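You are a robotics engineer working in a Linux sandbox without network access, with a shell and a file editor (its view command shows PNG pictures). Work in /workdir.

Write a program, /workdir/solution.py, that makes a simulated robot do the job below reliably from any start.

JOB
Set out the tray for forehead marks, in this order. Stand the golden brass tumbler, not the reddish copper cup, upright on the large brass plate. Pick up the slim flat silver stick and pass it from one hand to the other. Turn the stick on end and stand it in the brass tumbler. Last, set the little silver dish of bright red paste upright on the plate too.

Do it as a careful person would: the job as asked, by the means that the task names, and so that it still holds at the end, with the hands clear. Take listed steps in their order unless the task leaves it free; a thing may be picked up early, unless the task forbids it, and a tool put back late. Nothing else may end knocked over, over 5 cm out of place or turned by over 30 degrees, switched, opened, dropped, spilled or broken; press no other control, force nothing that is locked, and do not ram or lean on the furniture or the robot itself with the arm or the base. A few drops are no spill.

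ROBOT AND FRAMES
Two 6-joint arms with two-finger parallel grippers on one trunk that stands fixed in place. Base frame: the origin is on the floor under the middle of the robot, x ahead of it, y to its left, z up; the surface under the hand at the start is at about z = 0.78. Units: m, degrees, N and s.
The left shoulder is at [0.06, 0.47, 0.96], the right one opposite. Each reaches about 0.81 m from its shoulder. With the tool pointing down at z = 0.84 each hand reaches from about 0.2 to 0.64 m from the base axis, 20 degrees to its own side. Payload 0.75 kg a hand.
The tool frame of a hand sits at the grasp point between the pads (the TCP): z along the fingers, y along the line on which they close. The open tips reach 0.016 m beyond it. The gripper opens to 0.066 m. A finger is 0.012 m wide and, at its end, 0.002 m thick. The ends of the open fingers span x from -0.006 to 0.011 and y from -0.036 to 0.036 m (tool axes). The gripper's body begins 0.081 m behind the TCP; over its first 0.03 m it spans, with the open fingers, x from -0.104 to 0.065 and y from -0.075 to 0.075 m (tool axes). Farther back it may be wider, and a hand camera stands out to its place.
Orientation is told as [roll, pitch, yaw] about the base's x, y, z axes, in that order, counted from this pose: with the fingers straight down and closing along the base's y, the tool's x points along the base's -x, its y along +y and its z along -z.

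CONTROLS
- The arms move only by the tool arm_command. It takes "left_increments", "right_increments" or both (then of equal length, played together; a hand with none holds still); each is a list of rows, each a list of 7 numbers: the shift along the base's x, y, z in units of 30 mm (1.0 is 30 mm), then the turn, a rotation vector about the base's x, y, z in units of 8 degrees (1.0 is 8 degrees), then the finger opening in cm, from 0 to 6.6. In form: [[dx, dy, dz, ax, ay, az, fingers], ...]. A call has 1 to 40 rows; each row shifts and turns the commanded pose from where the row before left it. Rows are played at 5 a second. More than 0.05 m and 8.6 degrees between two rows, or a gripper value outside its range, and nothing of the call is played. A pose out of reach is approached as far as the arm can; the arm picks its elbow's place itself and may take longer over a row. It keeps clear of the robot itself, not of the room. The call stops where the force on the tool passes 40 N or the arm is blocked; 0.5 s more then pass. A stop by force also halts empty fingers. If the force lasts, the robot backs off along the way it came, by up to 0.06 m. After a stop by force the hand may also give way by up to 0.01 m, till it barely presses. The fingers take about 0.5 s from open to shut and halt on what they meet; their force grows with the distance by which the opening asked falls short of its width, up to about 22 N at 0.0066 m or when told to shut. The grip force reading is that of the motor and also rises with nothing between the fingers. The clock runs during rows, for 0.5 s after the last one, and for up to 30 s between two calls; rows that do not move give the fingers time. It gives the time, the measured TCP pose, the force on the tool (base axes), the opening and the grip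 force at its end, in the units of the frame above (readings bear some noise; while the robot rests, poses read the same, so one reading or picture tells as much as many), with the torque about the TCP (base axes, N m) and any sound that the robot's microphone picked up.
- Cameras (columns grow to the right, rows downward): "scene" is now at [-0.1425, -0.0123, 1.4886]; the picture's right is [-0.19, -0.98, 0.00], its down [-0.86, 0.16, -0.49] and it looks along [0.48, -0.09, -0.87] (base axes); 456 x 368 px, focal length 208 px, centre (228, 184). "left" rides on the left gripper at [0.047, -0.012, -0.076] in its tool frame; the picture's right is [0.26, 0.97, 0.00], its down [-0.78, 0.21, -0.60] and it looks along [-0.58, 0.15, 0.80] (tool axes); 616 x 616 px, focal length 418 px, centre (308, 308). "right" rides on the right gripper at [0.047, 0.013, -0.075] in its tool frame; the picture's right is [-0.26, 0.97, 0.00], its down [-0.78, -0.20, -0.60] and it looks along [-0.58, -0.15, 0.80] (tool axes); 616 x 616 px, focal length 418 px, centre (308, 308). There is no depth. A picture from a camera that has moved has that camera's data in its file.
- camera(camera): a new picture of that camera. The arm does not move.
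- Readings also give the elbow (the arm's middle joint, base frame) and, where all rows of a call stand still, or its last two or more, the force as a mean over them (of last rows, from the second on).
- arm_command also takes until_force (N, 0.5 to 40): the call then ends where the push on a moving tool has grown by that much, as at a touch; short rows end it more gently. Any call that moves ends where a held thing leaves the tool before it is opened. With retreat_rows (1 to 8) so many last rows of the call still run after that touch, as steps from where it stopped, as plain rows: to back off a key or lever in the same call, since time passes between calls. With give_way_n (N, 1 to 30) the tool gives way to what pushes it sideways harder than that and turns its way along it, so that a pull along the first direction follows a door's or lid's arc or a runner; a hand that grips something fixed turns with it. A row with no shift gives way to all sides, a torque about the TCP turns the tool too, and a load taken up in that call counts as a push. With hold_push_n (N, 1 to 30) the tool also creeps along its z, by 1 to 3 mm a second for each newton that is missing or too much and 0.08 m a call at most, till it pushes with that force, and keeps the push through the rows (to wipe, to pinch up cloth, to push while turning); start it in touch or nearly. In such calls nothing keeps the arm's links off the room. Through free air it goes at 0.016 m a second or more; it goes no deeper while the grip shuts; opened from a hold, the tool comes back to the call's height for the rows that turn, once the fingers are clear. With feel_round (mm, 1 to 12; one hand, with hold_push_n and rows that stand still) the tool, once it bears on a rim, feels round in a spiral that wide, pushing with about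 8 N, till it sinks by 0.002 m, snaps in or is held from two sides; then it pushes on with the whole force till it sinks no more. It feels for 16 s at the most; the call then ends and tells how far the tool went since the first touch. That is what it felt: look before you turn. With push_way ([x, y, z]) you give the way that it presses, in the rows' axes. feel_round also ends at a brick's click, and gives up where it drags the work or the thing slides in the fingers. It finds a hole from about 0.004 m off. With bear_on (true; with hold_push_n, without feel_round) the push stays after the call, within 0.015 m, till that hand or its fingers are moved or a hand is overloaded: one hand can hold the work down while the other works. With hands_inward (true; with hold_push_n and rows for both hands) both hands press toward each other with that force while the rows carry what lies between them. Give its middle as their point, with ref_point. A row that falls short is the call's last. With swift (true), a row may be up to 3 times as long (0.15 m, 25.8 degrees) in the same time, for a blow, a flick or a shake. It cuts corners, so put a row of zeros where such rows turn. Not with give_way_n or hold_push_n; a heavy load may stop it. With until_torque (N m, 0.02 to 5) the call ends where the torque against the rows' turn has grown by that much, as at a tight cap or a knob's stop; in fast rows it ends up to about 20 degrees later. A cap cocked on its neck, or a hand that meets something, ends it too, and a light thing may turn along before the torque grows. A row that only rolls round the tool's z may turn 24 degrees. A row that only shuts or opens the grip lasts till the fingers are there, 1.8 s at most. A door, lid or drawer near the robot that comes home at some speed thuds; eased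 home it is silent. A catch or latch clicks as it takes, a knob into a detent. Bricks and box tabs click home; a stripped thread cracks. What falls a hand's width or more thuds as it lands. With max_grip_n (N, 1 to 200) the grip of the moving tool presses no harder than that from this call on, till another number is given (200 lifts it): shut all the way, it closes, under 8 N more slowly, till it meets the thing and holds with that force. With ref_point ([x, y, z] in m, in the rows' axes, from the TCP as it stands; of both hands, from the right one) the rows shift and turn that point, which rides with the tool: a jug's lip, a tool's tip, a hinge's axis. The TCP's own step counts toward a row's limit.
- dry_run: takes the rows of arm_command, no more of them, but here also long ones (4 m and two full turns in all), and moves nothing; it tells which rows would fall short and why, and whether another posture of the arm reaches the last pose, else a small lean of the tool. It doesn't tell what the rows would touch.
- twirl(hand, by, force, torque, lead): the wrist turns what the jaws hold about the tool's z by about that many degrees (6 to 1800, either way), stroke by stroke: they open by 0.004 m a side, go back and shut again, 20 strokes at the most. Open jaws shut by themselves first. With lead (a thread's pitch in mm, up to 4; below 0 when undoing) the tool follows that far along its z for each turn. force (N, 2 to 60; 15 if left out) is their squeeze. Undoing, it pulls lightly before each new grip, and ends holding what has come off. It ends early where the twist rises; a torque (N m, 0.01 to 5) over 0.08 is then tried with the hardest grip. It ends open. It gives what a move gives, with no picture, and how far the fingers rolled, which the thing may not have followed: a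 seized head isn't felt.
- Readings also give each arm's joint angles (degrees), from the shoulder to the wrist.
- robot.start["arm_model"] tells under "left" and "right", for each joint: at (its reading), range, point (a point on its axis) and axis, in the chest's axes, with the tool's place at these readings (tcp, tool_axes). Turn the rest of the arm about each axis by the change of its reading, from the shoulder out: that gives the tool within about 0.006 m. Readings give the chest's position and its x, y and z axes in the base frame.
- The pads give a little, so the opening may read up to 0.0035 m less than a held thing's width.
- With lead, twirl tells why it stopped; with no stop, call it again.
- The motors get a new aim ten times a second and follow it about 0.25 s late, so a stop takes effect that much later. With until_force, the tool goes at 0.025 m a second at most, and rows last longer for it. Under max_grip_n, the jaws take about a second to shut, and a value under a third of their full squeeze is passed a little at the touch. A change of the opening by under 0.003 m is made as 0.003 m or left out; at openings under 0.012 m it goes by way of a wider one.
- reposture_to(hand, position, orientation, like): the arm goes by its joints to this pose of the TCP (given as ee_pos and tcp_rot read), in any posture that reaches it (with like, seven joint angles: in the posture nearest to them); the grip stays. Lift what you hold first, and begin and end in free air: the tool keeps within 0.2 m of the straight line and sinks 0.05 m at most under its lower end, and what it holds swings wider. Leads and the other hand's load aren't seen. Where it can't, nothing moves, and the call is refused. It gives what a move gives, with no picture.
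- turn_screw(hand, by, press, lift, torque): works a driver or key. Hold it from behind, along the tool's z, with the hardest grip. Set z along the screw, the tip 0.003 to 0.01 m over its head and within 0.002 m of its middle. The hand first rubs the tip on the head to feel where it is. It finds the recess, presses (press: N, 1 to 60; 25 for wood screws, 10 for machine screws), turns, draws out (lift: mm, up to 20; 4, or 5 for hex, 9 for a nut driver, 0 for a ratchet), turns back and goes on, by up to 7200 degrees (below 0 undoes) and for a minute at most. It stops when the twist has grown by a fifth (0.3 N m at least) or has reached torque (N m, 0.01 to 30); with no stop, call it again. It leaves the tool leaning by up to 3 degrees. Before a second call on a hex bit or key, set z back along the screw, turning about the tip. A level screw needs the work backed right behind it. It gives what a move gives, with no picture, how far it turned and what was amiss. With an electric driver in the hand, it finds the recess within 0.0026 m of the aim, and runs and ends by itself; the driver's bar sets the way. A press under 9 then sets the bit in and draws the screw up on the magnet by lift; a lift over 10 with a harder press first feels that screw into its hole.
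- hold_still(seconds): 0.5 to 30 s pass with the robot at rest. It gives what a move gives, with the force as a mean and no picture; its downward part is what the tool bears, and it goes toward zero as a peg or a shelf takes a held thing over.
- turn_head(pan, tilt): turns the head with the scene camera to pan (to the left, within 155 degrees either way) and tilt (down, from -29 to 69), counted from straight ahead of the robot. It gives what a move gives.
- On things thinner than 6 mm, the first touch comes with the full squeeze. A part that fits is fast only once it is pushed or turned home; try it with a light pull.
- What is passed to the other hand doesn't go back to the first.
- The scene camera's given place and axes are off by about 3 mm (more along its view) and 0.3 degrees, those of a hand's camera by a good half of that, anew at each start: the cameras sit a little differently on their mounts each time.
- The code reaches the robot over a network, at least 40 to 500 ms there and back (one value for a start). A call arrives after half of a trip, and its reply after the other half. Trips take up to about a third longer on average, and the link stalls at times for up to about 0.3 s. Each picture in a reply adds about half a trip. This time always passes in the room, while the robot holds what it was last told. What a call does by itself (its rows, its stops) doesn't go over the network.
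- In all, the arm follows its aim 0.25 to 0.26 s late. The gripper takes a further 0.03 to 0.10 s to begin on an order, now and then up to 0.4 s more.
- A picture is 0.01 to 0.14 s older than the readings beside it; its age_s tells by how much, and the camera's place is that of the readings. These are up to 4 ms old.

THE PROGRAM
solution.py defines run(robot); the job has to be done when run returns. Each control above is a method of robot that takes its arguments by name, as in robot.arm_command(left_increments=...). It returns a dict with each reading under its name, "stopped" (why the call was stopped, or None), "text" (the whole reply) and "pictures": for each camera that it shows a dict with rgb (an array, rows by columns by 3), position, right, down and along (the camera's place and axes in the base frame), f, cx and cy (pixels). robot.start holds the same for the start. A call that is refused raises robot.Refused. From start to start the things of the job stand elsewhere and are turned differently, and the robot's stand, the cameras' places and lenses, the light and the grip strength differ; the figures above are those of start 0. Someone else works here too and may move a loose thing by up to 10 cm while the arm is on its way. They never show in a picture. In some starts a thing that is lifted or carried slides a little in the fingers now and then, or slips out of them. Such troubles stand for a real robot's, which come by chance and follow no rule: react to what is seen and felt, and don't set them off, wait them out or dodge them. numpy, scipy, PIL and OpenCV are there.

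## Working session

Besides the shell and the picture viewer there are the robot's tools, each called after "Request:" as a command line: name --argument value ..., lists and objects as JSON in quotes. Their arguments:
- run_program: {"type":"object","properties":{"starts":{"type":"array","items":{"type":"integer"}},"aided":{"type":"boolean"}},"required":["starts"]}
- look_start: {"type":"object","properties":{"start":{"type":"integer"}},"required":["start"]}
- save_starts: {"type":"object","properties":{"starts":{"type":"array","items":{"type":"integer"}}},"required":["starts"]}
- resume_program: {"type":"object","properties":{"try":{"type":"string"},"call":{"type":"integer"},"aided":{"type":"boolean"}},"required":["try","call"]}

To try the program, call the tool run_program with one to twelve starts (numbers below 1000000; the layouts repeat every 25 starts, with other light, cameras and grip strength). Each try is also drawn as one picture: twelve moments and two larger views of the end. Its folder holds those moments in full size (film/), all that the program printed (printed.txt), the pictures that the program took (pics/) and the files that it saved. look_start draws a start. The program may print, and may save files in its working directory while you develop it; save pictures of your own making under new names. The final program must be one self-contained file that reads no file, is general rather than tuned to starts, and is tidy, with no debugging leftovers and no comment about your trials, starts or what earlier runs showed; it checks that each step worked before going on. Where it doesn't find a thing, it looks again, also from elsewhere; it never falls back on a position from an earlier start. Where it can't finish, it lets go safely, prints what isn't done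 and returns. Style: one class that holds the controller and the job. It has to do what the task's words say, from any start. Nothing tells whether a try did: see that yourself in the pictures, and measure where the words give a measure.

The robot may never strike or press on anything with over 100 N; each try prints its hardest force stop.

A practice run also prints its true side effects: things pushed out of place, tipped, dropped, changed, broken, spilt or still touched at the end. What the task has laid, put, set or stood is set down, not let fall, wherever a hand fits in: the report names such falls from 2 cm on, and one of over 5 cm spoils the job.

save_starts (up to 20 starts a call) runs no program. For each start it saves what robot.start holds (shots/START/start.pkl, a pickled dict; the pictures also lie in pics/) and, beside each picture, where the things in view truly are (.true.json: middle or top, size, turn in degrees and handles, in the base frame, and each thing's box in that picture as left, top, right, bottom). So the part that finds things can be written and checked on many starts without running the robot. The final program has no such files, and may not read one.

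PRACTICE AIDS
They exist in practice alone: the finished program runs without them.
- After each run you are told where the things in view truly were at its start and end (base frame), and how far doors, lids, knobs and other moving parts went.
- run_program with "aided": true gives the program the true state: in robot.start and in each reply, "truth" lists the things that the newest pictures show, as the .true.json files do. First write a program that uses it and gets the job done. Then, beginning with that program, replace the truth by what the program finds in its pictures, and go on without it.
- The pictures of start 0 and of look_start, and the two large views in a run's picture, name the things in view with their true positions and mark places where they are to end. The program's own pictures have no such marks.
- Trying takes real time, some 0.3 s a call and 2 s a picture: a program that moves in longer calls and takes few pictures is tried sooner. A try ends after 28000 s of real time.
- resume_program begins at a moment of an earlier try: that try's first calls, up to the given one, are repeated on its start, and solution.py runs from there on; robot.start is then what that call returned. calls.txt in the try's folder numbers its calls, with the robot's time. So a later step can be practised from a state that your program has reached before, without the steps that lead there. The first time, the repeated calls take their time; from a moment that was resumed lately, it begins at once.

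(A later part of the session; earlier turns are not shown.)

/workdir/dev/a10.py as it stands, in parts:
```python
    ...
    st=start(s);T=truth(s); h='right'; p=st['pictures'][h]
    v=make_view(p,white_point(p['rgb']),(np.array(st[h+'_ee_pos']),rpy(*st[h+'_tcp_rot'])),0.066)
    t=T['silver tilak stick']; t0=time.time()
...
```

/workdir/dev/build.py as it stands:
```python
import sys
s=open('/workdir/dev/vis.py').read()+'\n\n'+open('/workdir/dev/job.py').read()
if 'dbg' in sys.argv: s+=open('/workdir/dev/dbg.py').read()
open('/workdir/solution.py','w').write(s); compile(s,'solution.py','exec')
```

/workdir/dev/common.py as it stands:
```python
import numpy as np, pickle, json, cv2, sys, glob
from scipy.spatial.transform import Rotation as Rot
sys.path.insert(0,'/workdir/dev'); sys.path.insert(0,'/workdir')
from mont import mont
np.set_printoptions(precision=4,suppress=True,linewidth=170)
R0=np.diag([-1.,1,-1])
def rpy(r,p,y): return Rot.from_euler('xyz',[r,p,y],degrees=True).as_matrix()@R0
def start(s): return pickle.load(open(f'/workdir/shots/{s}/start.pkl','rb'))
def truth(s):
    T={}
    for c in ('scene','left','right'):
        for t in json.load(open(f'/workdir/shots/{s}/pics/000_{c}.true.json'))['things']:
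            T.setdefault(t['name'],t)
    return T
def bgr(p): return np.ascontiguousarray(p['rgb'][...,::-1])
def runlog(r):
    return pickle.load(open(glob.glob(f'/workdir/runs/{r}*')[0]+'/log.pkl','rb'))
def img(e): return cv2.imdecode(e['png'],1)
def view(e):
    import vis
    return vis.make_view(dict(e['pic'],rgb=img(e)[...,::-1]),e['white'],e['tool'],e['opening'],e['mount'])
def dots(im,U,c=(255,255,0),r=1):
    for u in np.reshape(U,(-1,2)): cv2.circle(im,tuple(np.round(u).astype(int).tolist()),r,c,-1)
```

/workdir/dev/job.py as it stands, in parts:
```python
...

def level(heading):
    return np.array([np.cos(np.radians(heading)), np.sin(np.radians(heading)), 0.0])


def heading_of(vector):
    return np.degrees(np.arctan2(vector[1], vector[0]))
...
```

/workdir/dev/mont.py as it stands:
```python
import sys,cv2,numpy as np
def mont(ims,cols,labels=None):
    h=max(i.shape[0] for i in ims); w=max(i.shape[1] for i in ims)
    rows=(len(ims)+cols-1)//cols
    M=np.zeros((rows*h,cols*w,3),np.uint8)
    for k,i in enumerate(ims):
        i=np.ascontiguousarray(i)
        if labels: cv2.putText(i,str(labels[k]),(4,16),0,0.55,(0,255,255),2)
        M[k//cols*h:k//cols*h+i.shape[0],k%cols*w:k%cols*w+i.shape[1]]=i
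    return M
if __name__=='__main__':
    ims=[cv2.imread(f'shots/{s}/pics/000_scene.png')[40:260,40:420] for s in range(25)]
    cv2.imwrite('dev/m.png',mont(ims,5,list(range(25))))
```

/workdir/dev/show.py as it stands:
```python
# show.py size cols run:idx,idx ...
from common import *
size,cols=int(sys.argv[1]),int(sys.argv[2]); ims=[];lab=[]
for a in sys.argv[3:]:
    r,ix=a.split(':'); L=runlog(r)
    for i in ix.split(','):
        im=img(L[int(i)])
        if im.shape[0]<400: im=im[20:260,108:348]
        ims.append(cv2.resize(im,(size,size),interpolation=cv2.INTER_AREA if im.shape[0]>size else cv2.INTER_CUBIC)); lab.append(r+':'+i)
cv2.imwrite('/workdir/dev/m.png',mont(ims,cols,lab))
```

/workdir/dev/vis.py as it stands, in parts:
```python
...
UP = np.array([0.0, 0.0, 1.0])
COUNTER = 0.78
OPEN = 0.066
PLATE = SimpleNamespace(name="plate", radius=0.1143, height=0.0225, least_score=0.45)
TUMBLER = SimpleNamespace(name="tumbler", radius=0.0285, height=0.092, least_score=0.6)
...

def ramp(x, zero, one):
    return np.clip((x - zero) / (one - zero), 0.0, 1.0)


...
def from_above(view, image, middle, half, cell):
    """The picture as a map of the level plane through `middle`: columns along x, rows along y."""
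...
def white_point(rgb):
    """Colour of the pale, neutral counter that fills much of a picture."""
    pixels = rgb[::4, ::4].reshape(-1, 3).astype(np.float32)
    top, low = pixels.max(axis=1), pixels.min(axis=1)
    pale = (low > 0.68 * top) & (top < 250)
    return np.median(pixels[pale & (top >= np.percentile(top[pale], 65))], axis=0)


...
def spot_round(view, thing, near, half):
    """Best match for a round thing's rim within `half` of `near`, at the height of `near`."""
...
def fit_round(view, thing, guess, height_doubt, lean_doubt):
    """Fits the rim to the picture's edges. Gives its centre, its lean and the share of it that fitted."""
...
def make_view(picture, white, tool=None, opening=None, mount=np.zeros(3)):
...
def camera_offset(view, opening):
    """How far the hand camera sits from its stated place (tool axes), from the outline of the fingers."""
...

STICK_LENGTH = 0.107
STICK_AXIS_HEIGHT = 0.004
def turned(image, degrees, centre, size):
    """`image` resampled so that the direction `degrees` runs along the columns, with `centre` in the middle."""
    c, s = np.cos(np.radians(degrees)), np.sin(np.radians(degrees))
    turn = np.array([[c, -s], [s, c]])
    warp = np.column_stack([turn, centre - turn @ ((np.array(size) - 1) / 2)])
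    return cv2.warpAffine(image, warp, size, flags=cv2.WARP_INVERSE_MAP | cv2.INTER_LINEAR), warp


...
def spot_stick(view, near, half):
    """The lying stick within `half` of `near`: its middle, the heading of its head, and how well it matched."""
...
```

View /workdir/dev/m.png

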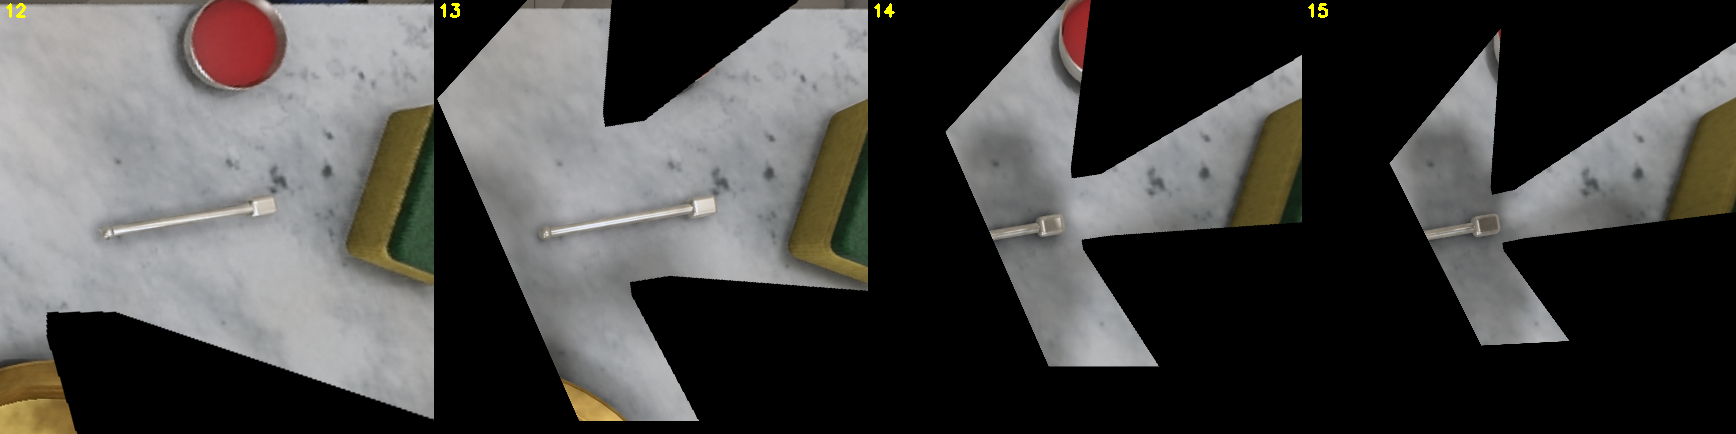

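```bash
cd /workdir/dev && python3 show.py 400 4 005:19,20,21,22,23,25,26,27 && grep -n "pass_stick\|stand_stick" ../runs/005*/printed.txt | cut -c1-150
```

```text
83:  87.8 r move<pass_stick 22 [-75.3  62.5  63.8] -> [ 342.1 -105.4  936.7] w11.0 g 22.1 F [-8.3, -5.4, -1.7] 
84:  89.2 r move<pass_stick 3 [ -2.1  -4.4 -17. ] -> [ 343.3 -109.4  920.5] w11.0 g 21.7 F [8.0, 5.4, 1.9] 
87:  PIC 18 left pass_stick<run
89:  PIC 19 left pass_stick<run
91:  PIC 20 left pass_stick<run
92:  PIC 21 right pass_stick<run
94:  PIC 22 left pass_stick<run
95: 102.6 l grip<pass_stick 4 [0. 0. 0.] -> [343.8 -89.1 925.9] w0.0 g 16.9 F [-11.8, 14.2, 1.8] 
96:  PIC 23 left pass_stick<run
97: 104.9 r grip<pass_stick 4 [0. 0. 0.] -> [ 342.3 -109.4  919.3] w30.0 g 0.1 F [4.6, 2.0, 0.0] 
98: 107.3 r move<pass_stick 8 [  0.1 -43.4  54.9] -> [ 342.2 -151.1  966.9] w30.0 g 0.2 F [5.7, 6.0, -7.2] 
100:  PIC 24 left stand_stick<run
101: 112.9 l move<stand_stick 11 [-13.9  69.8  73.8] -> [ 331.6  -20.2 1001.7] w0.0 g 17.3 F [-13.5, 26.0, -9.2] 
102:  PIC 25 left stand_stick<run
105:  PIC 26 left stand_stick<run
109:  PIC 27 left stand_stick<run
110:  PIC 28 scene stand_stick<run
```

View /workdir/dev/m.png

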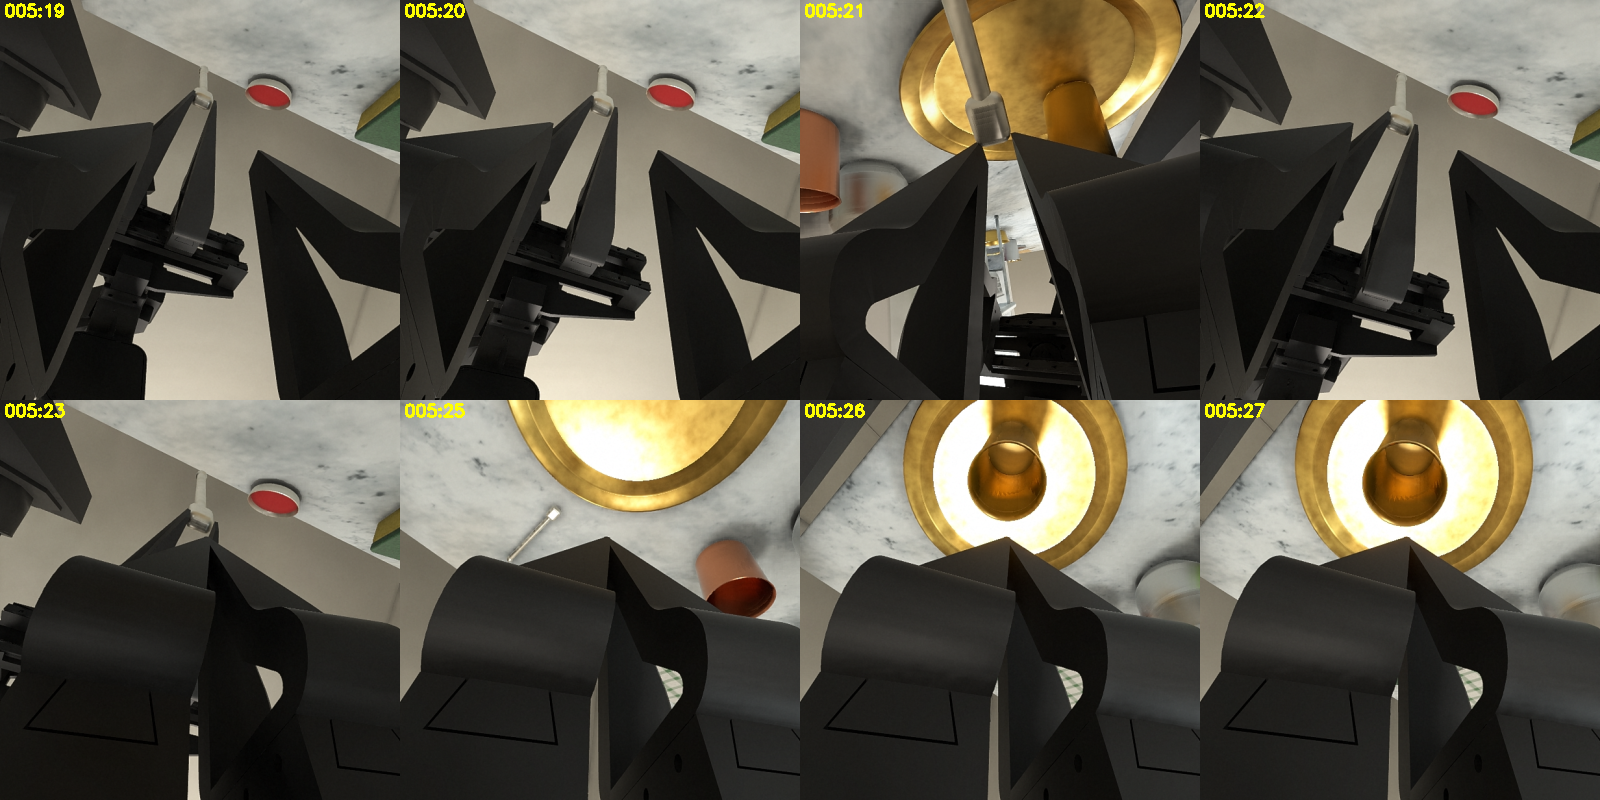

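```bash
cd /workdir/dev
cat a10.py; cat > b2.py <<'E'
from common import *
import vis
def sview(s,c='right'):
    S=start(s); p=S['pictures'][c]
    return vis.make_view(p,vis.white_point(p['rgb']),(np.array(S[c+'_ee_pos']),rpy(*S[c+'_tcp_rot'])),0.066)
def strip(v,c,h):
    top,seen=vis.from_above(v,v.rgb,c,0.1,0.0005); m=(np.array(top.shape[:2])-1)/2
    im,_=vis.turned(np.dstack([top,seen.astype(np.float32)]),h,m,(330,70))
    I=np.log(im[...,1]+0.06); g=cv2.GaussianBlur(cv2.Sobel(I,cv2.CV_32F,0,1,ksize=3)/8,(0,0),sigmaX=4,sigmaY=0.8)*2
    E=np.tanh(np.abs(g)/0.08)*cv2.erode(im[...,3],np.ones((5,9)))
    return np.hstack([(np.clip(im[...,2::-1]*170*im[...,3:],0,255)).astype(np.uint8),np.repeat((E*255).astype(np.uint8)[...,None],3,2)])
if __name__=='__main__':
    ims=[];lab=[]
    L=runlog('005')
    for i,c in ((12,[.4039,-.1684]),(13,[.4068,-.1691]),(14,[.357,-.16]),(16,[.357,-.16])):
        ims.append(strip(view(L[i]),np.r_[c,.784],351));lab.append(str(i))
    for s in range(0,25):
        v=sview(s); t=[t for n,t in truth(s).items() if 'stick' in n][0]
        c,d,val=vis.spot_stick(v,np.r_[t['centre'][:2],.784],0.025)
        if abs((d-t['yaw']+90)%180-90)>15: continue
        h=d if abs((d-t['yaw'])%360-180)<90 else d+180
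        ims.append(strip(v,c,h)); lab.append('s%d'%s)
    cv2.imwrite('m.png',mont(ims,2,lab))
E
python3 b2.py
```

```text
from common import *
from vis import *
import time
np.set_printoptions(precision=1)
ims=[]
for s in range(40):
    st=start(s);T=truth(s); h='right'; p=st['pictures'][h]
    v=make_view(p,white_point(p['rgb']),(np.array(st[h+'_ee_pos']),rpy(*st[h+'_tcp_rot'])),0.066)
    t=T['silver tilak stick']; t0=time.time()
    c,d,val=spot_stick(v,np.array([0.37,-0.2,0.784]),0.2); t1=time.time(); f=fit_stick(v,c,d)
    print(s,'%.3f'%val,((f.centre-t['centre'])*1e3)[:2],'%.0f'%((f.heading-t['yaw'])%360),'len %.3f match %.2f margin %.3f'%(f.length,f.match,f.margin),f.whole,'%.1f %.1f'%(t1-t0,time.time()-t1) if s<2 else '')
```

View /workdir/dev/m.png

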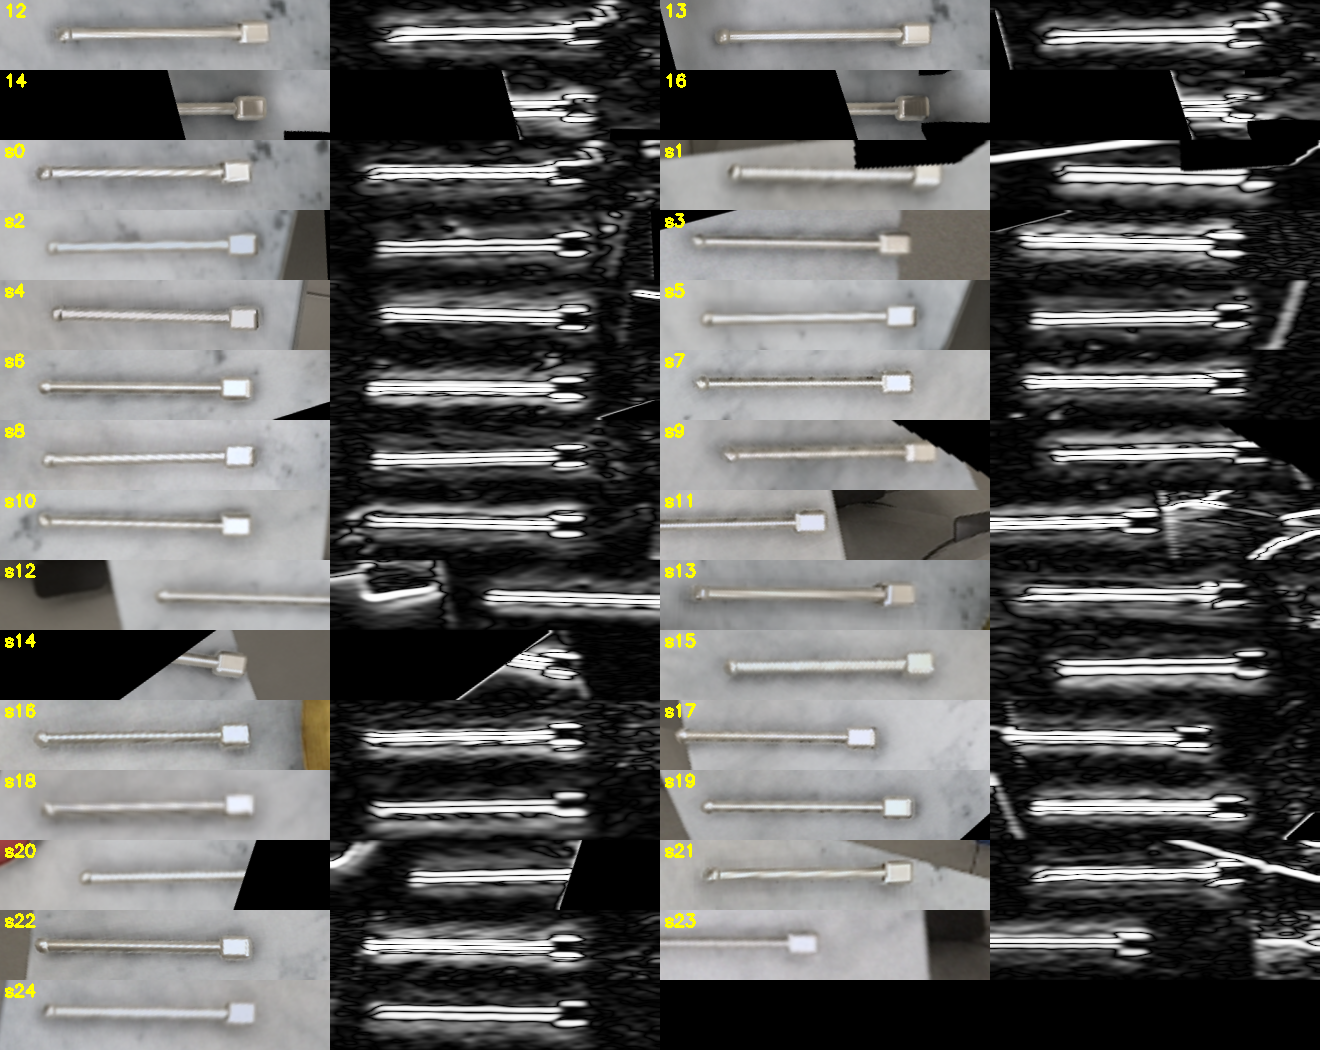

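```bash
cd /workdir/dev && python3 - <<'E'
s=open('vis.py').read()
i=s.index('STICK_LENGTH = ')
s=s[:i]+'''def turned(image, degrees):
    """A square map turned about its middle so that the direction `degrees` runs along the columns."""
    middle = (len(image) - 1) / 2
    return cv2.warpAffine(image, cv2.getRotationMatrix2D((middle, middle), degrees, 1.0), image.shape[:2])


def stick_scores(image, seen):
    """How well each cell of a millimetre map does as the head of a stick that lies to the left of it."""
    slope = cv2.GaussianBlur(cv2.Sobel(image, cv2.CV_32F, 0, 1, ksize=1) / 2, (0, 0), sigmaX=2.0, sigmaY=0.3)
    seen = (cv2.erode(seen, np.ones((5, 9))) > 0.9).astype(np.float32)
    size, pad = len(image), 125
    tables = [cv2.integral(np.pad(m, pad), sdepth=cv2.CV_32F) for m in (np.tanh(np.abs(slope) / 0.07) * seen, seen)]

    def edges(left, right, top, bottom, unseen):
        x0, x1, y0, y1 = (slice(pad + k, pad + k + size) for k in (left, right + 1, top, bottom + 1))
        total, count = (t[y1, x1] - t[y0, x1] - t[y1, x0] + t[y0, x0] for t in tables)
        slack = 0.03 * (right + 1 - left) * (bottom + 1 - top)
        return (total + slack * unseen) / (count + slack)

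    neck, middle, tail = (edges(a, b, -2, 2, unseen) for a, b, unseen in ((-35, -9, 0), (-65, -36, 0.7), (-94, -66, 0.7)))
    flanks = (edges(-94, -12, -11, -7, 0.3) + edges(-94, -12, 7, 11, 0.3)) / 2
    shaft = np.minimum(np.minimum(neck, middle), tail) - np.maximum(flanks, edges(-119, -108, -2, 2, 0.2) - 0.2)
    cheeks = (edges(-5, 5, -6, -4, 0.0) + edges(-5, 5, 4, 6, 0.0)) / 2
    head = cheeks - (edges(-4, 4, -1, 1, 1.0) + edges(10, 18, -6, 6, 0.4)) / 2
    return (shaft + head + 2 * np.minimum(shaft, head)) / 4


def spot_stick(view, near, half, headings):
    """Best match for the lying stick with its head within `half` of `near` and pointing along one of `headings`."""
    top, seen = from_above(view, view.log[..., 1], near, half + 0.12, 0.001)
    seen = seen.astype(np.float32)
    x, y = np.meshgrid(*[(np.arange(len(top)) - (len(top) - 1) / 2) * 0.001] * 2)
    best = SimpleNamespace(score=-1.0)
    for heading in headings:
        scores = np.where(np.hypot(x, y) <= half, stick_scores(turned(top, heading), turned(seen, heading)), -1.0)
        place = np.unravel_index(scores.argmax(), scores.shape)
        if scores[place] > best.score:
            head = near + x[place] * level(heading) + y[place] * level(heading + 90)
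            best = SimpleNamespace(score=scores[place], head=head, heading=heading)
    return best
'''
s=s.replace('''def ramp(''','''def level(heading):
    return np.array([np.cos(np.radians(heading)), np.sin(np.radians(heading)), 0.0])


def ramp(''')
open('vis.py','w').write(s)
E
cat > a10.py <<'E'
from common import *
from vis import *
from b2 import sview
import time
np.set_printoptions(precision=1)
L=runlog('005')
for i in (12,13,14,15,16,17):
    f=spot_stick(view(L[i]),np.array([.42,-.17,.784]),0.1,range(0,360,3)); print(i,f.head*1e3,f.heading,'%.2f'%f.score)
out=[]
for s in range(40):
    v=sview(s); t=truth(s)['silver tilak stick']; t0=time.time()
    f=spot_stick(v,np.array([0.37,-0.2,0.784]),0.22,range(0,360,3))
    H=np.array(t['centre'])+0.0465*level(t['yaw']+180)
    out.append('%d %.2f %s %.0f'%(s,f.score,np.round((f.head-H)*1e3)[:2],(f.heading-t['yaw'])%360-180))
print(' | '.join(out),time.time()-t0)
E
python3 a10.py
```

```text
12 [ 449.3 -176.7  784. ] 351 0.51
13 [ 452.4 -176.2  784. ] 351 0.58
14 [ 396.4 -164.5  784. ] 354 0.44
15 [ 398.4 -165.6  784. ] 351 0.47
16 [ 505.5 -191.2  784. ] 258 0.38
17 [ 417.6 -182.8  784. ] 345 0.46
0 0.61 [-3. -0.] 0 | 1 0.43 [ 88. -27.] 1 | 2 0.54 [-14. -13.] 115 | 3 0.53 [-12. -21.] 0 | 4 0.54 [-12.  14.] -1 | 5 0.59 [ 11. -24.] 1 | 6 0.51 [-9. -3.] 3 | 7 0.57 [ 17. -16.] 0 | 8 0.53 [0. 4.] 2 | 9 0.57 [-108.  -22.] -94 | 10 0.48 [206. -51.] -82 | 11 0.46 [ 11. -22.] 2 | 12 0.47 [  8. -30.] -6 | 13 0.51 [  4. -21.] -6 | 14 0.50 [-38.  10.] -8 | 15 0.53 [-26.  11.] -5 | 16 0.49 [ 20. -12.] 2 | 17 0.52 [230. -71.] -109 | 18 0.58 [  87. -124.] -69 | 19 0.53 [2. 1.] 1 | 20 0.46 [ 159. -151.] -159 | 21 0.49 [-13.   4.] 1 | 22 0.48 [15. -6.] 1 | 23 0.48 [ 25. -15.] 3 | 24 0.55 [7. 2.] 0 | 25 0.60 [-7. -1.] 0 | 26 0.55 [-5.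 -5.] -5 | 27 0.53 [-18. -15.] 116 | 28 0.54 [-13. -22.] 0 | 29 0.56 [-7. 18.] -4 | 30 0.55 [  8. -26.] 1 | 31 0.61 [ 284. -137.] -90 | 32 0.56 [ 12. -16.] 0 | 33 0.56 [ 103. -129.] 35 | 34 0.57 [108. -16.] 62 | 35 0.53 [ 98. -51.] -82 | 36 0.46 [ 10. -43.] -94 | 37 0.53 [  7. -28.] -3 | 38 0.60 [-205. -141.] -159 | 39 0.47 [-32.   7.] -5 2.534575939178467
```

```bash
cd /workdir/dev && cat > b3.py <<'E'
from common import *
from vis import *
from b2 import sview,strip
ims=[];lab=[]
for s in (1,2,9,10,17,18,20,31,33,34,35,36,38):
    v=sview(s); f=spot_stick(v,np.array([0.37,-0.2,0.784]),0.22,range(0,360,3))
    ims.append(strip(v,f.head-0.045*level(f.heading),f.heading)); lab.append(str(s))
cv2.imwrite('m.png',mont(ims,2,lab))
E
python3 b3.py
```

```text
Traceback (most recent call last):
  File "/workdir/dev/b3.py", line 7, in <module>
    ims.append(strip(v,f.head-0.045*level(f.heading),f.heading)); lab.append(str(s))
               ~~~~~^^^^^^^^^^^^^^^^^^^^^^^^^^^^^^^^^^^^^^^^^^^
  File "/workdir/dev/b2.py", line 8, in strip
    im,_=vis.turned(np.dstack([top,seen.astype(np.float32)]),h,m,(330,70))
         ~~~~~~~~~~^^^^^^^^^^^^^^^^^^^^^^^^^^^^^^^^^^^^^^^^^^^^^^^^^^^^^^^
TypeError: turned() takes 2 positional arguments but 4 were given
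```

View /workdir/dev/m.png

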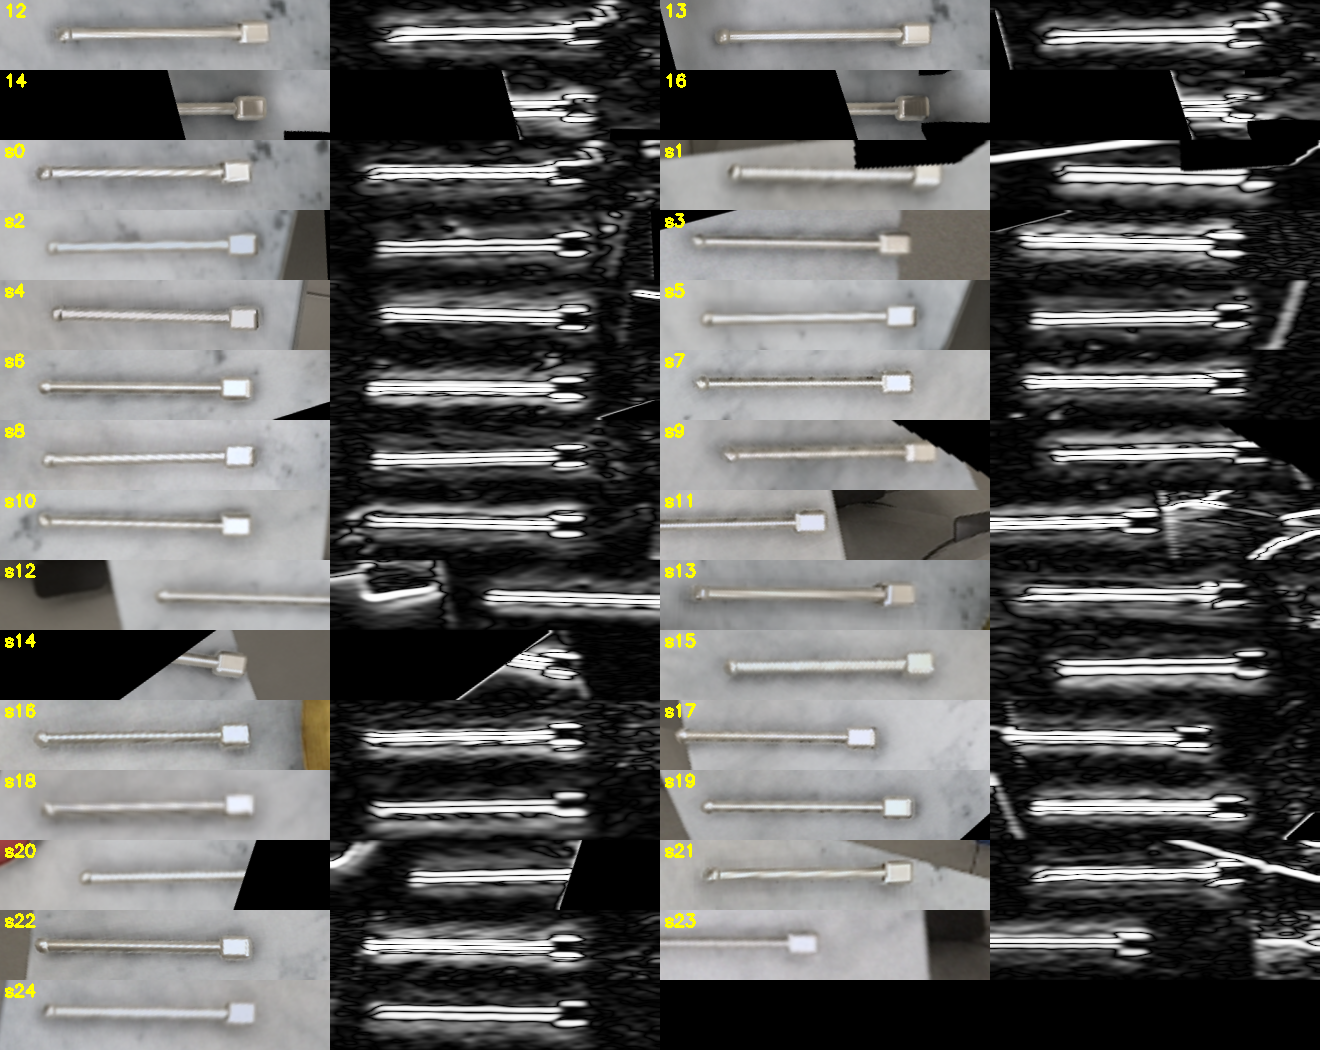

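```bash
cd /workdir/dev && python3 - <<'E'
s=open('vis.py').read()
a=s.index("    def edges(left"); b=s.index("def spot_stick")
s=s[:a]+'''    def edges(left, right, top, bottom):
        x0, x1, y0, y1 = (slice(pad + k, pad + k + size) for k in (left, right + 1, top, bottom + 1))
        total, count = (t[y1, x1] - t[y0, x1] - t[y1, x0] + t[y0, x0] for t in tables)
        slack = 0.1 * (right + 1 - left) * (bottom + 1 - top)
        return (total + 0.3 * slack) / (count + slack)

    shaft = np.minimum.reduce([edges(end, end + 27, -2, 2) for end in (-36, -64, -92)])
    flanks = (edges(-92, -12, -11, -7) + edges(-92, -12, 7, 11)) / 2
    shaft -= np.maximum(flanks, edges(-119, -108, -2, 2) - 0.2)
    head = np.minimum(edges(-5, 5, -6, -4), edges(-5, 5, 4, 6)) - (edges(-4, 4, -1, 1) + edges(10, 18, -6, 6)) / 2
    return (shaft + head + 2 * np.minimum(shaft, head)) / 4


'''+s[b:]
open('vis.py','w').write(s)
s=open('b2.py').read()
s=s.replace("im,_=vis.turned(np.dstack([top,seen.astype(np.float32)]),h,m,(330,70))","im=vis.turned(np.dstack([top,seen.astype(np.float32)]),h)[165:235,35:365]")
open('b2.py','w').write(s)
E
cat > a10.py <<'E'
from common import *
from vis import *
from b2 import sview,strip
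import time
np.set_printoptions(precision=1)
L=runlog('005')
for i in (12,13):
    f=spot_stick(view(L[i]),np.array([.42,-.17,.784]),0.1,range(0,360,3)); print(i,f.head*1e3,f.heading,'%.2f'%f.score)
out=[];ims=[];lab=[]
for s in range(40):
    v=sview(s); t=truth(s)['silver tilak stick']; t0=time.time()
    f=spot_stick(v,np.array([0.37,-0.2,0.784]),0.22,range(0,360,3))
    H=np.array(t['centre'])+0.0465*level(t['yaw']+180); dh=(f.heading-t['yaw'])%360-180
    bad=abs(dh)>12 or np.linalg.norm(f.head-H)>0.05
    out.append('%d %.2f%s'%(s,f.score,' BAD' if bad else ''))
    if bad: ims.append(strip(v,f.head-0.045*level(f.heading),f.heading)); lab.append(str(s))
print(' | '.join(out),time.time()-t0)
if ims: cv2.imwrite('m.png',mont(ims,2,lab))
E
python3 a10.py
```

```text
12 [ 448.3 -176.5  784. ] 351 0.46
13 [ 451.4 -176.   784. ] 351 0.51
0 0.51 | 1 0.33 BAD | 2 0.45 | 3 0.51 | 4 0.49 | 5 0.52 | 6 0.48 | 7 0.53 | 8 0.47 | 9 0.43 | 10 0.42 BAD | 11 0.42 | 12 0.43 | 13 0.46 | 14 0.30 BAD | 15 0.48 | 16 0.43 | 17 0.47 | 18 0.53 BAD | 19 0.47 | 20 0.42 BAD | 21 0.45 | 22 0.42 | 23 0.44 | 24 0.50 | 25 0.55 | 26 0.51 | 27 0.47 | 28 0.51 | 29 0.48 | 30 0.50 | 31 0.54 BAD | 32 0.50 | 33 0.52 BAD | 34 0.53 BAD | 35 0.48 BAD | 36 0.38 | 37 0.48 | 38 0.47 | 39 0.32 BAD 2.597946882247925
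```

View /workdir/dev/m.png

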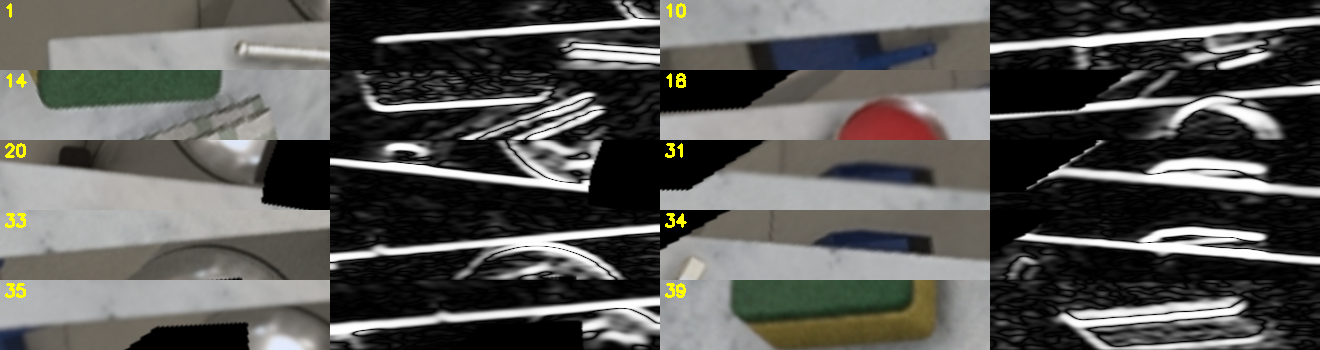

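```bash
cd /workdir/dev && python3 - <<'E'
s=open('vis.py').read()
a=s.index("def stick_scores"); b=s.index("def spot_stick")
s=s[:a]+'''def stick_scores(image, seen):
    """How well each cell of a millimetre map does as the head of a stick that lies to the left of it.

    Silver can be lighter or darker than the counter, so the match goes by edges: a rising and a falling one
    along the shaft, a wider pair at the head, and none beside or beyond them.
    """
    slope = cv2.GaussianBlur(cv2.Sobel(image, cv2.CV_32F, 0, 1, ksize=1) / 2, (0, 0), sigmaX=2.0, sigmaY=0.3)
    seen = (cv2.erode(seen, np.ones((5, 9))) > 0.9).astype(np.float32)
    slope = np.tanh(slope / 0.07) * seen
    size, pad = len(image), 125
    area, rising, falling, either = (cv2.integral(np.pad(m, pad), sdepth=cv2.CV_32F) for m in (
        seen, 2 * np.maximum(slope, 0), 2 * np.maximum(-slope, 0), np.abs(slope)))

    def mean(table, left, right, top, bottom):
        x0, x1, y0, y1 = (slice(pad + k, pad + k + size) for k in (left, right + 1, top, bottom + 1))
        total, count = (t[y1, x1] - t[y0, x1] - t[y1, x0] + t[y0, x0] for t in (table, area))
        slack = 0.1 * (right + 1 - left) * (bottom + 1 - top)
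        return (total + 0.3 * slack) / (count + slack)

    shaft = np.minimum.reduce([mean(t, end, end + 27, -3, 3) for t in (rising, falling) for end in (-36, -64, -92)])
    flanks = (mean(either, -92, -12, -11, -7) + mean(either, -92, -12, 7, 11)) / 2
    shaft -= np.maximum(flanks, mean(either, -119, -108, -2, 2) - 0.2)
    cheeks = np.minimum(mean(either, -5, 5, -6, -4), mean(either, -5, 5, 4, 6))
    head = cheeks - (mean(either, -4, 4, -1, 1) + mean(either, 10, 18, -6, 6)) / 2
    return (shaft + head + 4 * np.minimum(shaft, head)) / 6


'''+s[b:]
open('vis.py','w').write(s)
E
python3 a10.py
```

```text
12 [ 447.5 -175.4  784. ] 351 0.33
13 [ 451.4 -176.   784. ] 351 0.47
0 0.38 | 1 0.21 BAD | 2 0.37 | 3 0.33 | 4 0.37 | 5 0.41 | 6 0.32 | 7 0.34 | 8 0.43 | 9 0.24 | 10 0.27 | 11 0.31 | 12 0.37 | 13 0.34 | 14 0.21 BAD | 15 0.33 | 16 0.37 | 17 0.35 | 18 0.34 | 19 0.29 | 20 0.21 BAD | 21 0.34 | 22 0.28 | 23 0.35 | 24 0.41 | 25 0.45 | 26 0.34 | 27 0.35 | 28 0.35 | 29 0.38 | 30 0.37 | 31 0.30 | 32 0.30 | 33 0.40 | 34 0.23 | 35 0.27 | 36 0.35 | 37 0.36 | 38 0.36 | 39 0.23 BAD 3.911038875579834
```

```bash
cd /workdir/dev && cp job.py job_v0.py && cat > job.py <<'E'
FINGERTIPS = np.array([0.003, 0.0, 0.016])
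SHOULDER = {"left": np.array([0.06, 0.47, 0.96]), "right": np.array([0.06, -0.47, 0.96])}
PARK = {"left": np.array([0.27, 0.27, 1.04]), "right": np.array([0.27, -0.27, 1.04])}
PLATE_FLOOR = 0.005
STICK_AXIS = 0.004
HEAD_TO_GRIP = 0.048


def posture(yaw, tilt=0.0):
    """Yaw, and lean of the fingers along x and y, for a hand that faces `yaw` and leans that way by `tilt`."""
    return np.r_[yaw, tilt * level(yaw)[:2]]


def orientation(angles):
    """Tool axes for a posture."""
    yaw, lean_x, lean_y = angles
    turn = Rotation.from_rotvec([lean_y, -lean_x, 0.0], degrees=True) * Rotation.from_euler("z", yaw, degrees=True)
    return turn.as_matrix() @ np.diag([-1.0, 1.0, -1.0])


def heading_of(vector):
    return np.degrees(np.arctan2(vector[1], vector[0]))


def apart(a, b):
    return np.linalg.norm((a - b)[:2])


def within_reach(hand, point, angles, gap=0.0):
    """The posture, leaning outward as much as it takes to bring the fingertips `gap` short of `point` and up to it."""
    outward = posture(heading_of(point - SHOULDER[hand]), 1.0) * [0, 1, 1]
    for extra in range(40):
        wrists = point - np.outer([0.216, 0.216 + gap], orientation(angles + extra * outward)[:, 2])
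        if np.linalg.norm(wrists - SHOULDER[hand], axis=1).max() < 0.565:
            break
    return angles + extra * outward


def facing(hand, point, heading):
    """The upright posture nearest to `heading` that the wrist can turn to over `point`."""
    arm = heading_of(point - SHOULDER[hand])
    return posture(arm + np.clip((heading - arm + 180) % 360 - 180, -168, 168))


class Setback(Exception):
    """A step did not work out and has to be tried afresh."""


class TrayJob:
    def __init__(self, robot):
        self.robot = robot
        self.readings = robot.start
        self.angles = {hand: posture(0.0) for hand in SHOULDER}
        self.opening = {hand: OPEN for hand in SHOULDER}
        self.white = {name: white_point(picture["rgb"]) for name, picture in robot.start["pictures"].items()}
        self.mount = {hand: np.zeros(3) for hand in SHOULDER}
        for hand in SHOULDER:
            self.mount[hand] = camera_offset(self.view_of(hand, robot.start["pictures"][hand]), self.width(hand))[0]

    # Moving

    def position(self, hand):
        return np.array(self.readings[hand + "_ee_pos"])

    def rotation(self, hand):
        turn = Rotation.from_euler("xyz", self.readings[hand + "_tcp_rot"], degrees=True)
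        return turn.as_matrix() @ orientation(posture(0.0))

    def width(self, hand):
        return self.readings[hand + "_grip_width"]

    def tips(self, hand):
        return self.position(hand) + self.rotation(hand) @ FINGERTIPS

    def from_tips(self, hand, point):
        """Where a point lies from the fingertips, in the tool's axes."""
        return (point - self.tips(hand)) @ self.rotation(hand)

    def play(self, hand, steps):
        """Plays steps of (shift in m, turn in degrees)."""
        for first in range(0, len(steps), 40):
            rows = [[*(np.asarray(step[:3]) / 0.03), *(np.asarray(step[3:]) / 8), 100 * self.opening[hand]]
                    for step in steps[first:first + 40]]
            self.readings = self.robot.arm_command(**{hand + "_increments": np.round(rows, 4).tolist()})
            if self.readings["stopped"]:
                raise Setback(self.readings["stopped"])

    def move(self, hand, point, angles=None, gap=0.0, speed=0.15, tolerance=0.005):
        """Takes the fingertips straight to `gap` short of a point, then makes up for what the soft joints left."""
        angles = self.angles[hand] if angles is None else angles
        target = point - orientation(angles) @ (FINGERTIPS + [0, 0, gap])
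        for _ in range(4):
            start, before = self.position(hand), self.angles[hand]
            askew = Rotation.from_matrix(self.rotation(hand) @ orientation(before).T).as_rotvec()
            turn = np.linalg.norm(angles - before) + np.degrees(np.linalg.norm(askew))
            count = int(np.ceil(1.5 * max(np.linalg.norm(target - start) / (0.2 * speed), turn / 8)))
            shares = np.linspace(0, 1, count + 1)
            shares = shares * shares * (3 - 2 * shares)
            turns = Rotation.from_rotvec(np.outer(1 - shares, askew)) * Rotation.from_matrix(
                [orientation(before + share * (angles - before)) for share in shares])
            steps = np.column_stack([np.outer(np.diff(shares), target - start),
                                     (turns[1:] * turns[:-1].inv()).as_rotvec(degrees=True)])
            self.angles[hand] = angles
            self.play(hand, [*steps, np.zeros(6)])
            if np.linalg.norm(target - self.position(hand)) < tolerance:
                break

    def grip(self, hand, opening):
        self.opening[hand] = opening
        self.play(hand, np.zeros((4, 6)))

    def touch_down(self, hand, travel, way=-UP):
        """Advances the hand in small steps till it stops following, then eases off. False if it met nothing."""
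        step, start, behind = 0.002, self.position(hand), 0.0
        while (self.position(hand) - start) @ way < travel:
            before = self.position(hand)
            self.play(hand, [np.r_[step * way, 0, 0, 0], np.zeros(6)])
            gained = (self.position(hand) - before) @ way
            behind = behind + step - gained if gained < 0.7 * step else 0.0
            if behind > 0.0034:
                self.play(hand, [np.r_[-behind * way, 0, 0, 0]])
                return True
        return False

    def park(self, hand):
        here = self.tips(hand)
        if here[2] < 0.93:
            self.move(hand, np.r_[here[:2], 0.95], tolerance=0.02)
        self.move(hand, PARK[hand], tolerance=0.03, speed=0.2)

    # Looking

    def view_of(self, camera, picture):
        if camera == "scene":
            return make_view(picture, self.white[camera])
        tool = (self.position(camera), self.rotation(camera))
        return make_view(picture, self.white[camera], tool, self.width(camera), self.mount[camera])

    def look(self, camera):
        return self.view_of(camera, self.robot.camera(camera=camera)["pictures"][camera])

    def see(self, view, thing, near, half):
        """The rim of a round thing in one view, or None."""
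        guess, score = spot_round(view, thing, near, half)
        if score < thing.least_score:
            return None
        doubts = (0.01, 0.05) if hasattr(view, "tool") else (0.002, 0.005)
        fit = fit_round(view, thing, guess, *doubts)
        return fit if fit.support > 0.35 else None

    def find(self, thing):
        fit = self.see(self.look("scene"), thing, np.array([0.4, 0.05, COUNTER + thing.height]), 0.45)
        if fit is None:
            raise Setback(f"the {thing.name} is not to be seen")
        return fit.centre

    def survey_plate(self, hand, spot, angles):
        """Where this hand, held over `spot`, finds the middle of the plate's floor."""
        self.move(hand, np.r_[spot[:2], 0.95] - 0.07 * level(angles[0]), angles, tolerance=0.015)
        view = self.look(hand)
        fit = self.see(view, PLATE, self.plate, 0.12)
        if fit is None:
            raise Setback("the plate is not where it was")
        upright = Rotation.from_rotvec([*-fit.lean, 0.0])
        return view.tcp + upright.apply(fit.centre - view.tcp) + (PLATE_FLOOR - PLATE.height) * UP, view

    # Round things

    def close_in(self, hand, thing, rim, angles):
        """Brings the open fingertips to just over the rim, centred on it."""
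        self.move(hand, rim, angles, 0.06, tolerance=0.012)
        gap, half = 0.06, 0.12
        for _ in range(10):
            fit = self.see(self.look(hand), thing, rim, half)
            if fit is None:
                raise Setback(f"the {thing.name} is not where it was")
            rim, half = fit.centre, 0.04
            off = self.from_tips(hand, rim)
            if gap < 0.01 and abs(off[0]) < 0.003 and abs(off[1]) < 0.0013:
                return rim
            if np.hypot(*off[:2]) < 0.4 * gap:
                gap = max(0.007, gap - 0.035)
            self.move(hand, rim, gap=gap, speed=0.08, tolerance=0.002 if gap < 0.01 else 0.005)
        raise Setback(f"the fingers do not line up with the {thing.name}")

    def place_tumbler(self):
        self.plate = self.find(PLATE)
        yaw = heading_of(self.plate - SHOULDER["left"])
        shift = -0.04 * level(yaw)
        angles = posture(yaw, 18.0)
        floor, _ = self.survey_plate("left", self.plate + shift, angles)
        self.park("left")
        rim = self.close_in("left", TUMBLER, self.find(TUMBLER), angles)
        self.move("left", rim, gap=-0.02, speed=0.05, tolerance=0.003)
        self.grip("left", 0.046)
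        self.move("left", self.tips("left") + 0.043 * UP, speed=0.08)
        self.look("left")
        goal = floor + shift + TUMBLER.height * UP
        self.move("left", goal + 0.035 * UP, gap=-0.02, speed=0.12)
        self.look("left")
        self.look("scene")
        self.move("left", goal + 0.008 * UP, gap=-0.02, speed=0.05, tolerance=0.003)
        self.touch_down("left", 0.025)
        self.grip("left", OPEN)
        self.move("left", goal, gap=0.06, speed=0.08, tolerance=0.02)
        self.tumbler = self.see(self.look("left"), TUMBLER, goal, 0.05).centre
        self.park("left")

    def pick_stick(self):
        hand = "right"
        for spot in ([0.34, -0.2], [0.25, -0.2], [0.45, -0.2]):
            spot = np.r_[spot, COUNTER + STICK_AXIS]
            self.move(hand, spot + [-0.08, 0.0, 0.2], posture(0.0), tolerance=0.02)
            stick = spot_stick(self.look(hand), spot, 0.22, range(0, 360, 4))
            if stick.score > 0.25:
                break
        for opening, gap, half, swing in ((0.05, 0.09, 0.12, 180), (0.03, 0.025, 0.02, 10), (0.03, 0.0, 0.015, 10)):
            self.opening[hand] = opening
            point = stick.head - HEAD_TO_GRIP * level(stick.heading)
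            angles = within_reach(hand, point, facing(hand, point, stick.heading), 0.09)
            if gap > 0.05:
                self.move(hand, point - 0.03 * level(stick.heading), angles, gap, tolerance=0.012)
            else:
                self.move(hand, point, angles, max(gap, 0.004), speed=0.08, tolerance=0.004)
            if gap == 0:
                self.touch_down(hand, 0.03)
                stick.head[2] = self.tips(hand)[2] + STICK_AXIS
            stick = spot_stick(self.look(hand), stick.head, half, stick.heading + np.arange(-swing, swing, 3 if swing > 20 else 2))
            if stick.score < 0.2:
                raise Setback("the stick is not where it was")
        head = self.from_tips(hand, stick.head) * [1, 0, 1]
        self.grip(hand, 0.0)
        self.move(hand, self.tips(hand) + 0.06 * UP, speed=0.08)
        self.look(hand)
        return head

    def pass_stick(self, head):
        place = np.array([0.3, -0.14, 0.92])
        angles = posture(90, 38)
        self.move("right", place - orientation(angles) @ head, angles, speed=0.1)
        head = self.tips("right") + self.rotation("right") @ head
        self.look("right")
        self.opening["left"] = 0.045
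        for gap, side in ((0.06, 0.0), (0.04, -0.02), (0.04, 0.02), (0.02, 0.0), (0.0, 0.0)):
            self.move("left", head + [side, 0, 0], posture(-90, 52), gap, tolerance=0.003)
            self.look("left")
        self.move("left", head, gap=-0.013, tolerance=0.003)
        self.look("left")
        self.grip("left", 0.0)
        self.look("left")
        if self.width("left") < 0.004:
            raise Setback("missed")
        self.grip("right", 0.03)
        self.move("right", self.tips("right"), gap=0.07, speed=0.08, tolerance=0.02)
        self.park("right")

    def stand_stick(self):
        self.look("left")
        yaw = heading_of(self.tumbler - SHOULDER["left"])
        angles = within_reach("left", self.tumbler, posture(yaw, 6), 0.1)
        self.move("left", np.array([0.29, -0.1, 0.98]), angles, speed=0.1)
        self.look("left")
        self.move("left", self.tumbler, gap=0.11, speed=0.1)
        self.look("left")

    def run(self):
        for hand in SHOULDER:
            self.park(hand)
        self.place_tumbler()
        for attempt in range(3):
            try:
                head = self.pick_stick()
                break
            except Setback as why:
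                print(why)
                self.park("right")
        self.pass_stick(head)
        self.stand_stick()


def run(robot):
    TrayJob(robot).run()
E
cat > dbg.py <<'E'


# ---- development logging (not part of the final program) ----
import pickle, sys, traceback, builtins
np.set_printoptions(precision=4, suppress=True, linewidth=200)
_LOG = []; _TXT = []
def _say(*a): _TXT.append(' '.join(str(x) for x in a))
def print(*a): _say('PRINT', *a); builtins.print(*a)
def _who(n=2):
    f = sys._getframe(n); names = []
    while f and len(names) < 3:
        if f.f_code.co_name not in ('w', 'look', 'play', '<listcomp>'): names.append(f.f_code.co_name)
        f = f.f_back
    return '<'.join(names[:2])
def _fmt(r):
    if isinstance(r, SimpleNamespace):
        return '{' + ' '.join(f'{k}={_fmt(v)}' for k, v in vars(r).items() if k not in ('found',) and np.size(v) < 5) + '}'
    if isinstance(r, (float, np.floating)): return '%.3f' % r
    if isinstance(r, tuple): return '(' + ', '.join(_fmt(x) for x in r) + ')'
    return str(r)
def _wrapf(name):
    if name not in globals(): return
    f = globals()[name]
    def w(*a, **k):
        r = f(*a, **k); _say('     ', name, getattr(a[1], 'name', ''), _fmt(r))
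        if _LOG: _LOG[-1].setdefault('fits', []).append((name, pickle.loads(pickle.dumps(a[1:])), pickle.loads(pickle.dumps(r))))
        return r
    globals()[name] = w
for _n in ('spot_round', 'fit_round', 'spot_stick', 'spot_head', 'fit_head', 'spot_tip', 'spot_lying', 'stick_shows'): _wrapf(_n)
_view_of = TrayJob.view_of
def w(self, camera, picture):
    v = _view_of(self, camera, picture)
    h = camera != 'scene'
    _LOG.append(dict(camera=camera, who=_who(), pic={k: x for k, x in picture.items() if k != 'rgb'}, png=cv2.imencode('.png', picture['rgb'][..., ::-1])[1], white=self.white[camera],
                     tool=(v.tcp, v.tool) if h else None, opening=self.width(camera) if h else None, mount=self.mount[camera] if h else np.zeros(3),
                     truth=_LAST.get('truth'), readings={k: x for k, x in self.readings.items() if k not in ('pictures', 'text')}))
    _say('  PIC', len(_LOG) - 1, camera, _who()); return v
TrayJob.view_of = w
_play = TrayJob.play
def w(self, hand, steps, *a, **k):
    try: _play(self, hand, steps, *a, **k)
    finally:
        r = self.readings
        _say('#%d %.0f' % (_N[0], r['clock']), hand[0], _who(), len(steps), np.round(np.sum(steps, axis=0)[:3] * 1e3, 1), '->', np.round(self.position(hand) * 1e3, 1), 'w%.1f' % (self.width(hand) * 1e3), 'g', r[hand + '_grasp_force'], 'F', r[hand + '_force'], r['stopped'] or '',
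              *[l for l in r['text'].split('\n') if not l.startswith(('left', 'right', 'clock', 'chest', 'head', 'stopped', 'truth'))])
TrayJob.play = w
_LAST = {}; _N = [0]
class _Robot:
    def __init__(self, robot): self._r = robot; self.start = robot.start; self.Refused = robot.Refused; _LAST.update(robot.start)
    def __getattr__(self, n):
        def call(**k):
            _N[0] += 1; r = getattr(self._r, n)(**k); _LAST.update(r); return r
        return call
_run = run
def run(robot):
    try: _run(_Robot(robot))
    except Exception: print(traceback.format_exc()[-600:])
    finally: pickle.dump(_LOG, open('log.pkl', 'wb')); open('dbg.txt', 'w').write('\n'.join(_TXT) + '\n')
E
python3 build.py dbg; echo ok
```

```text
ok
```

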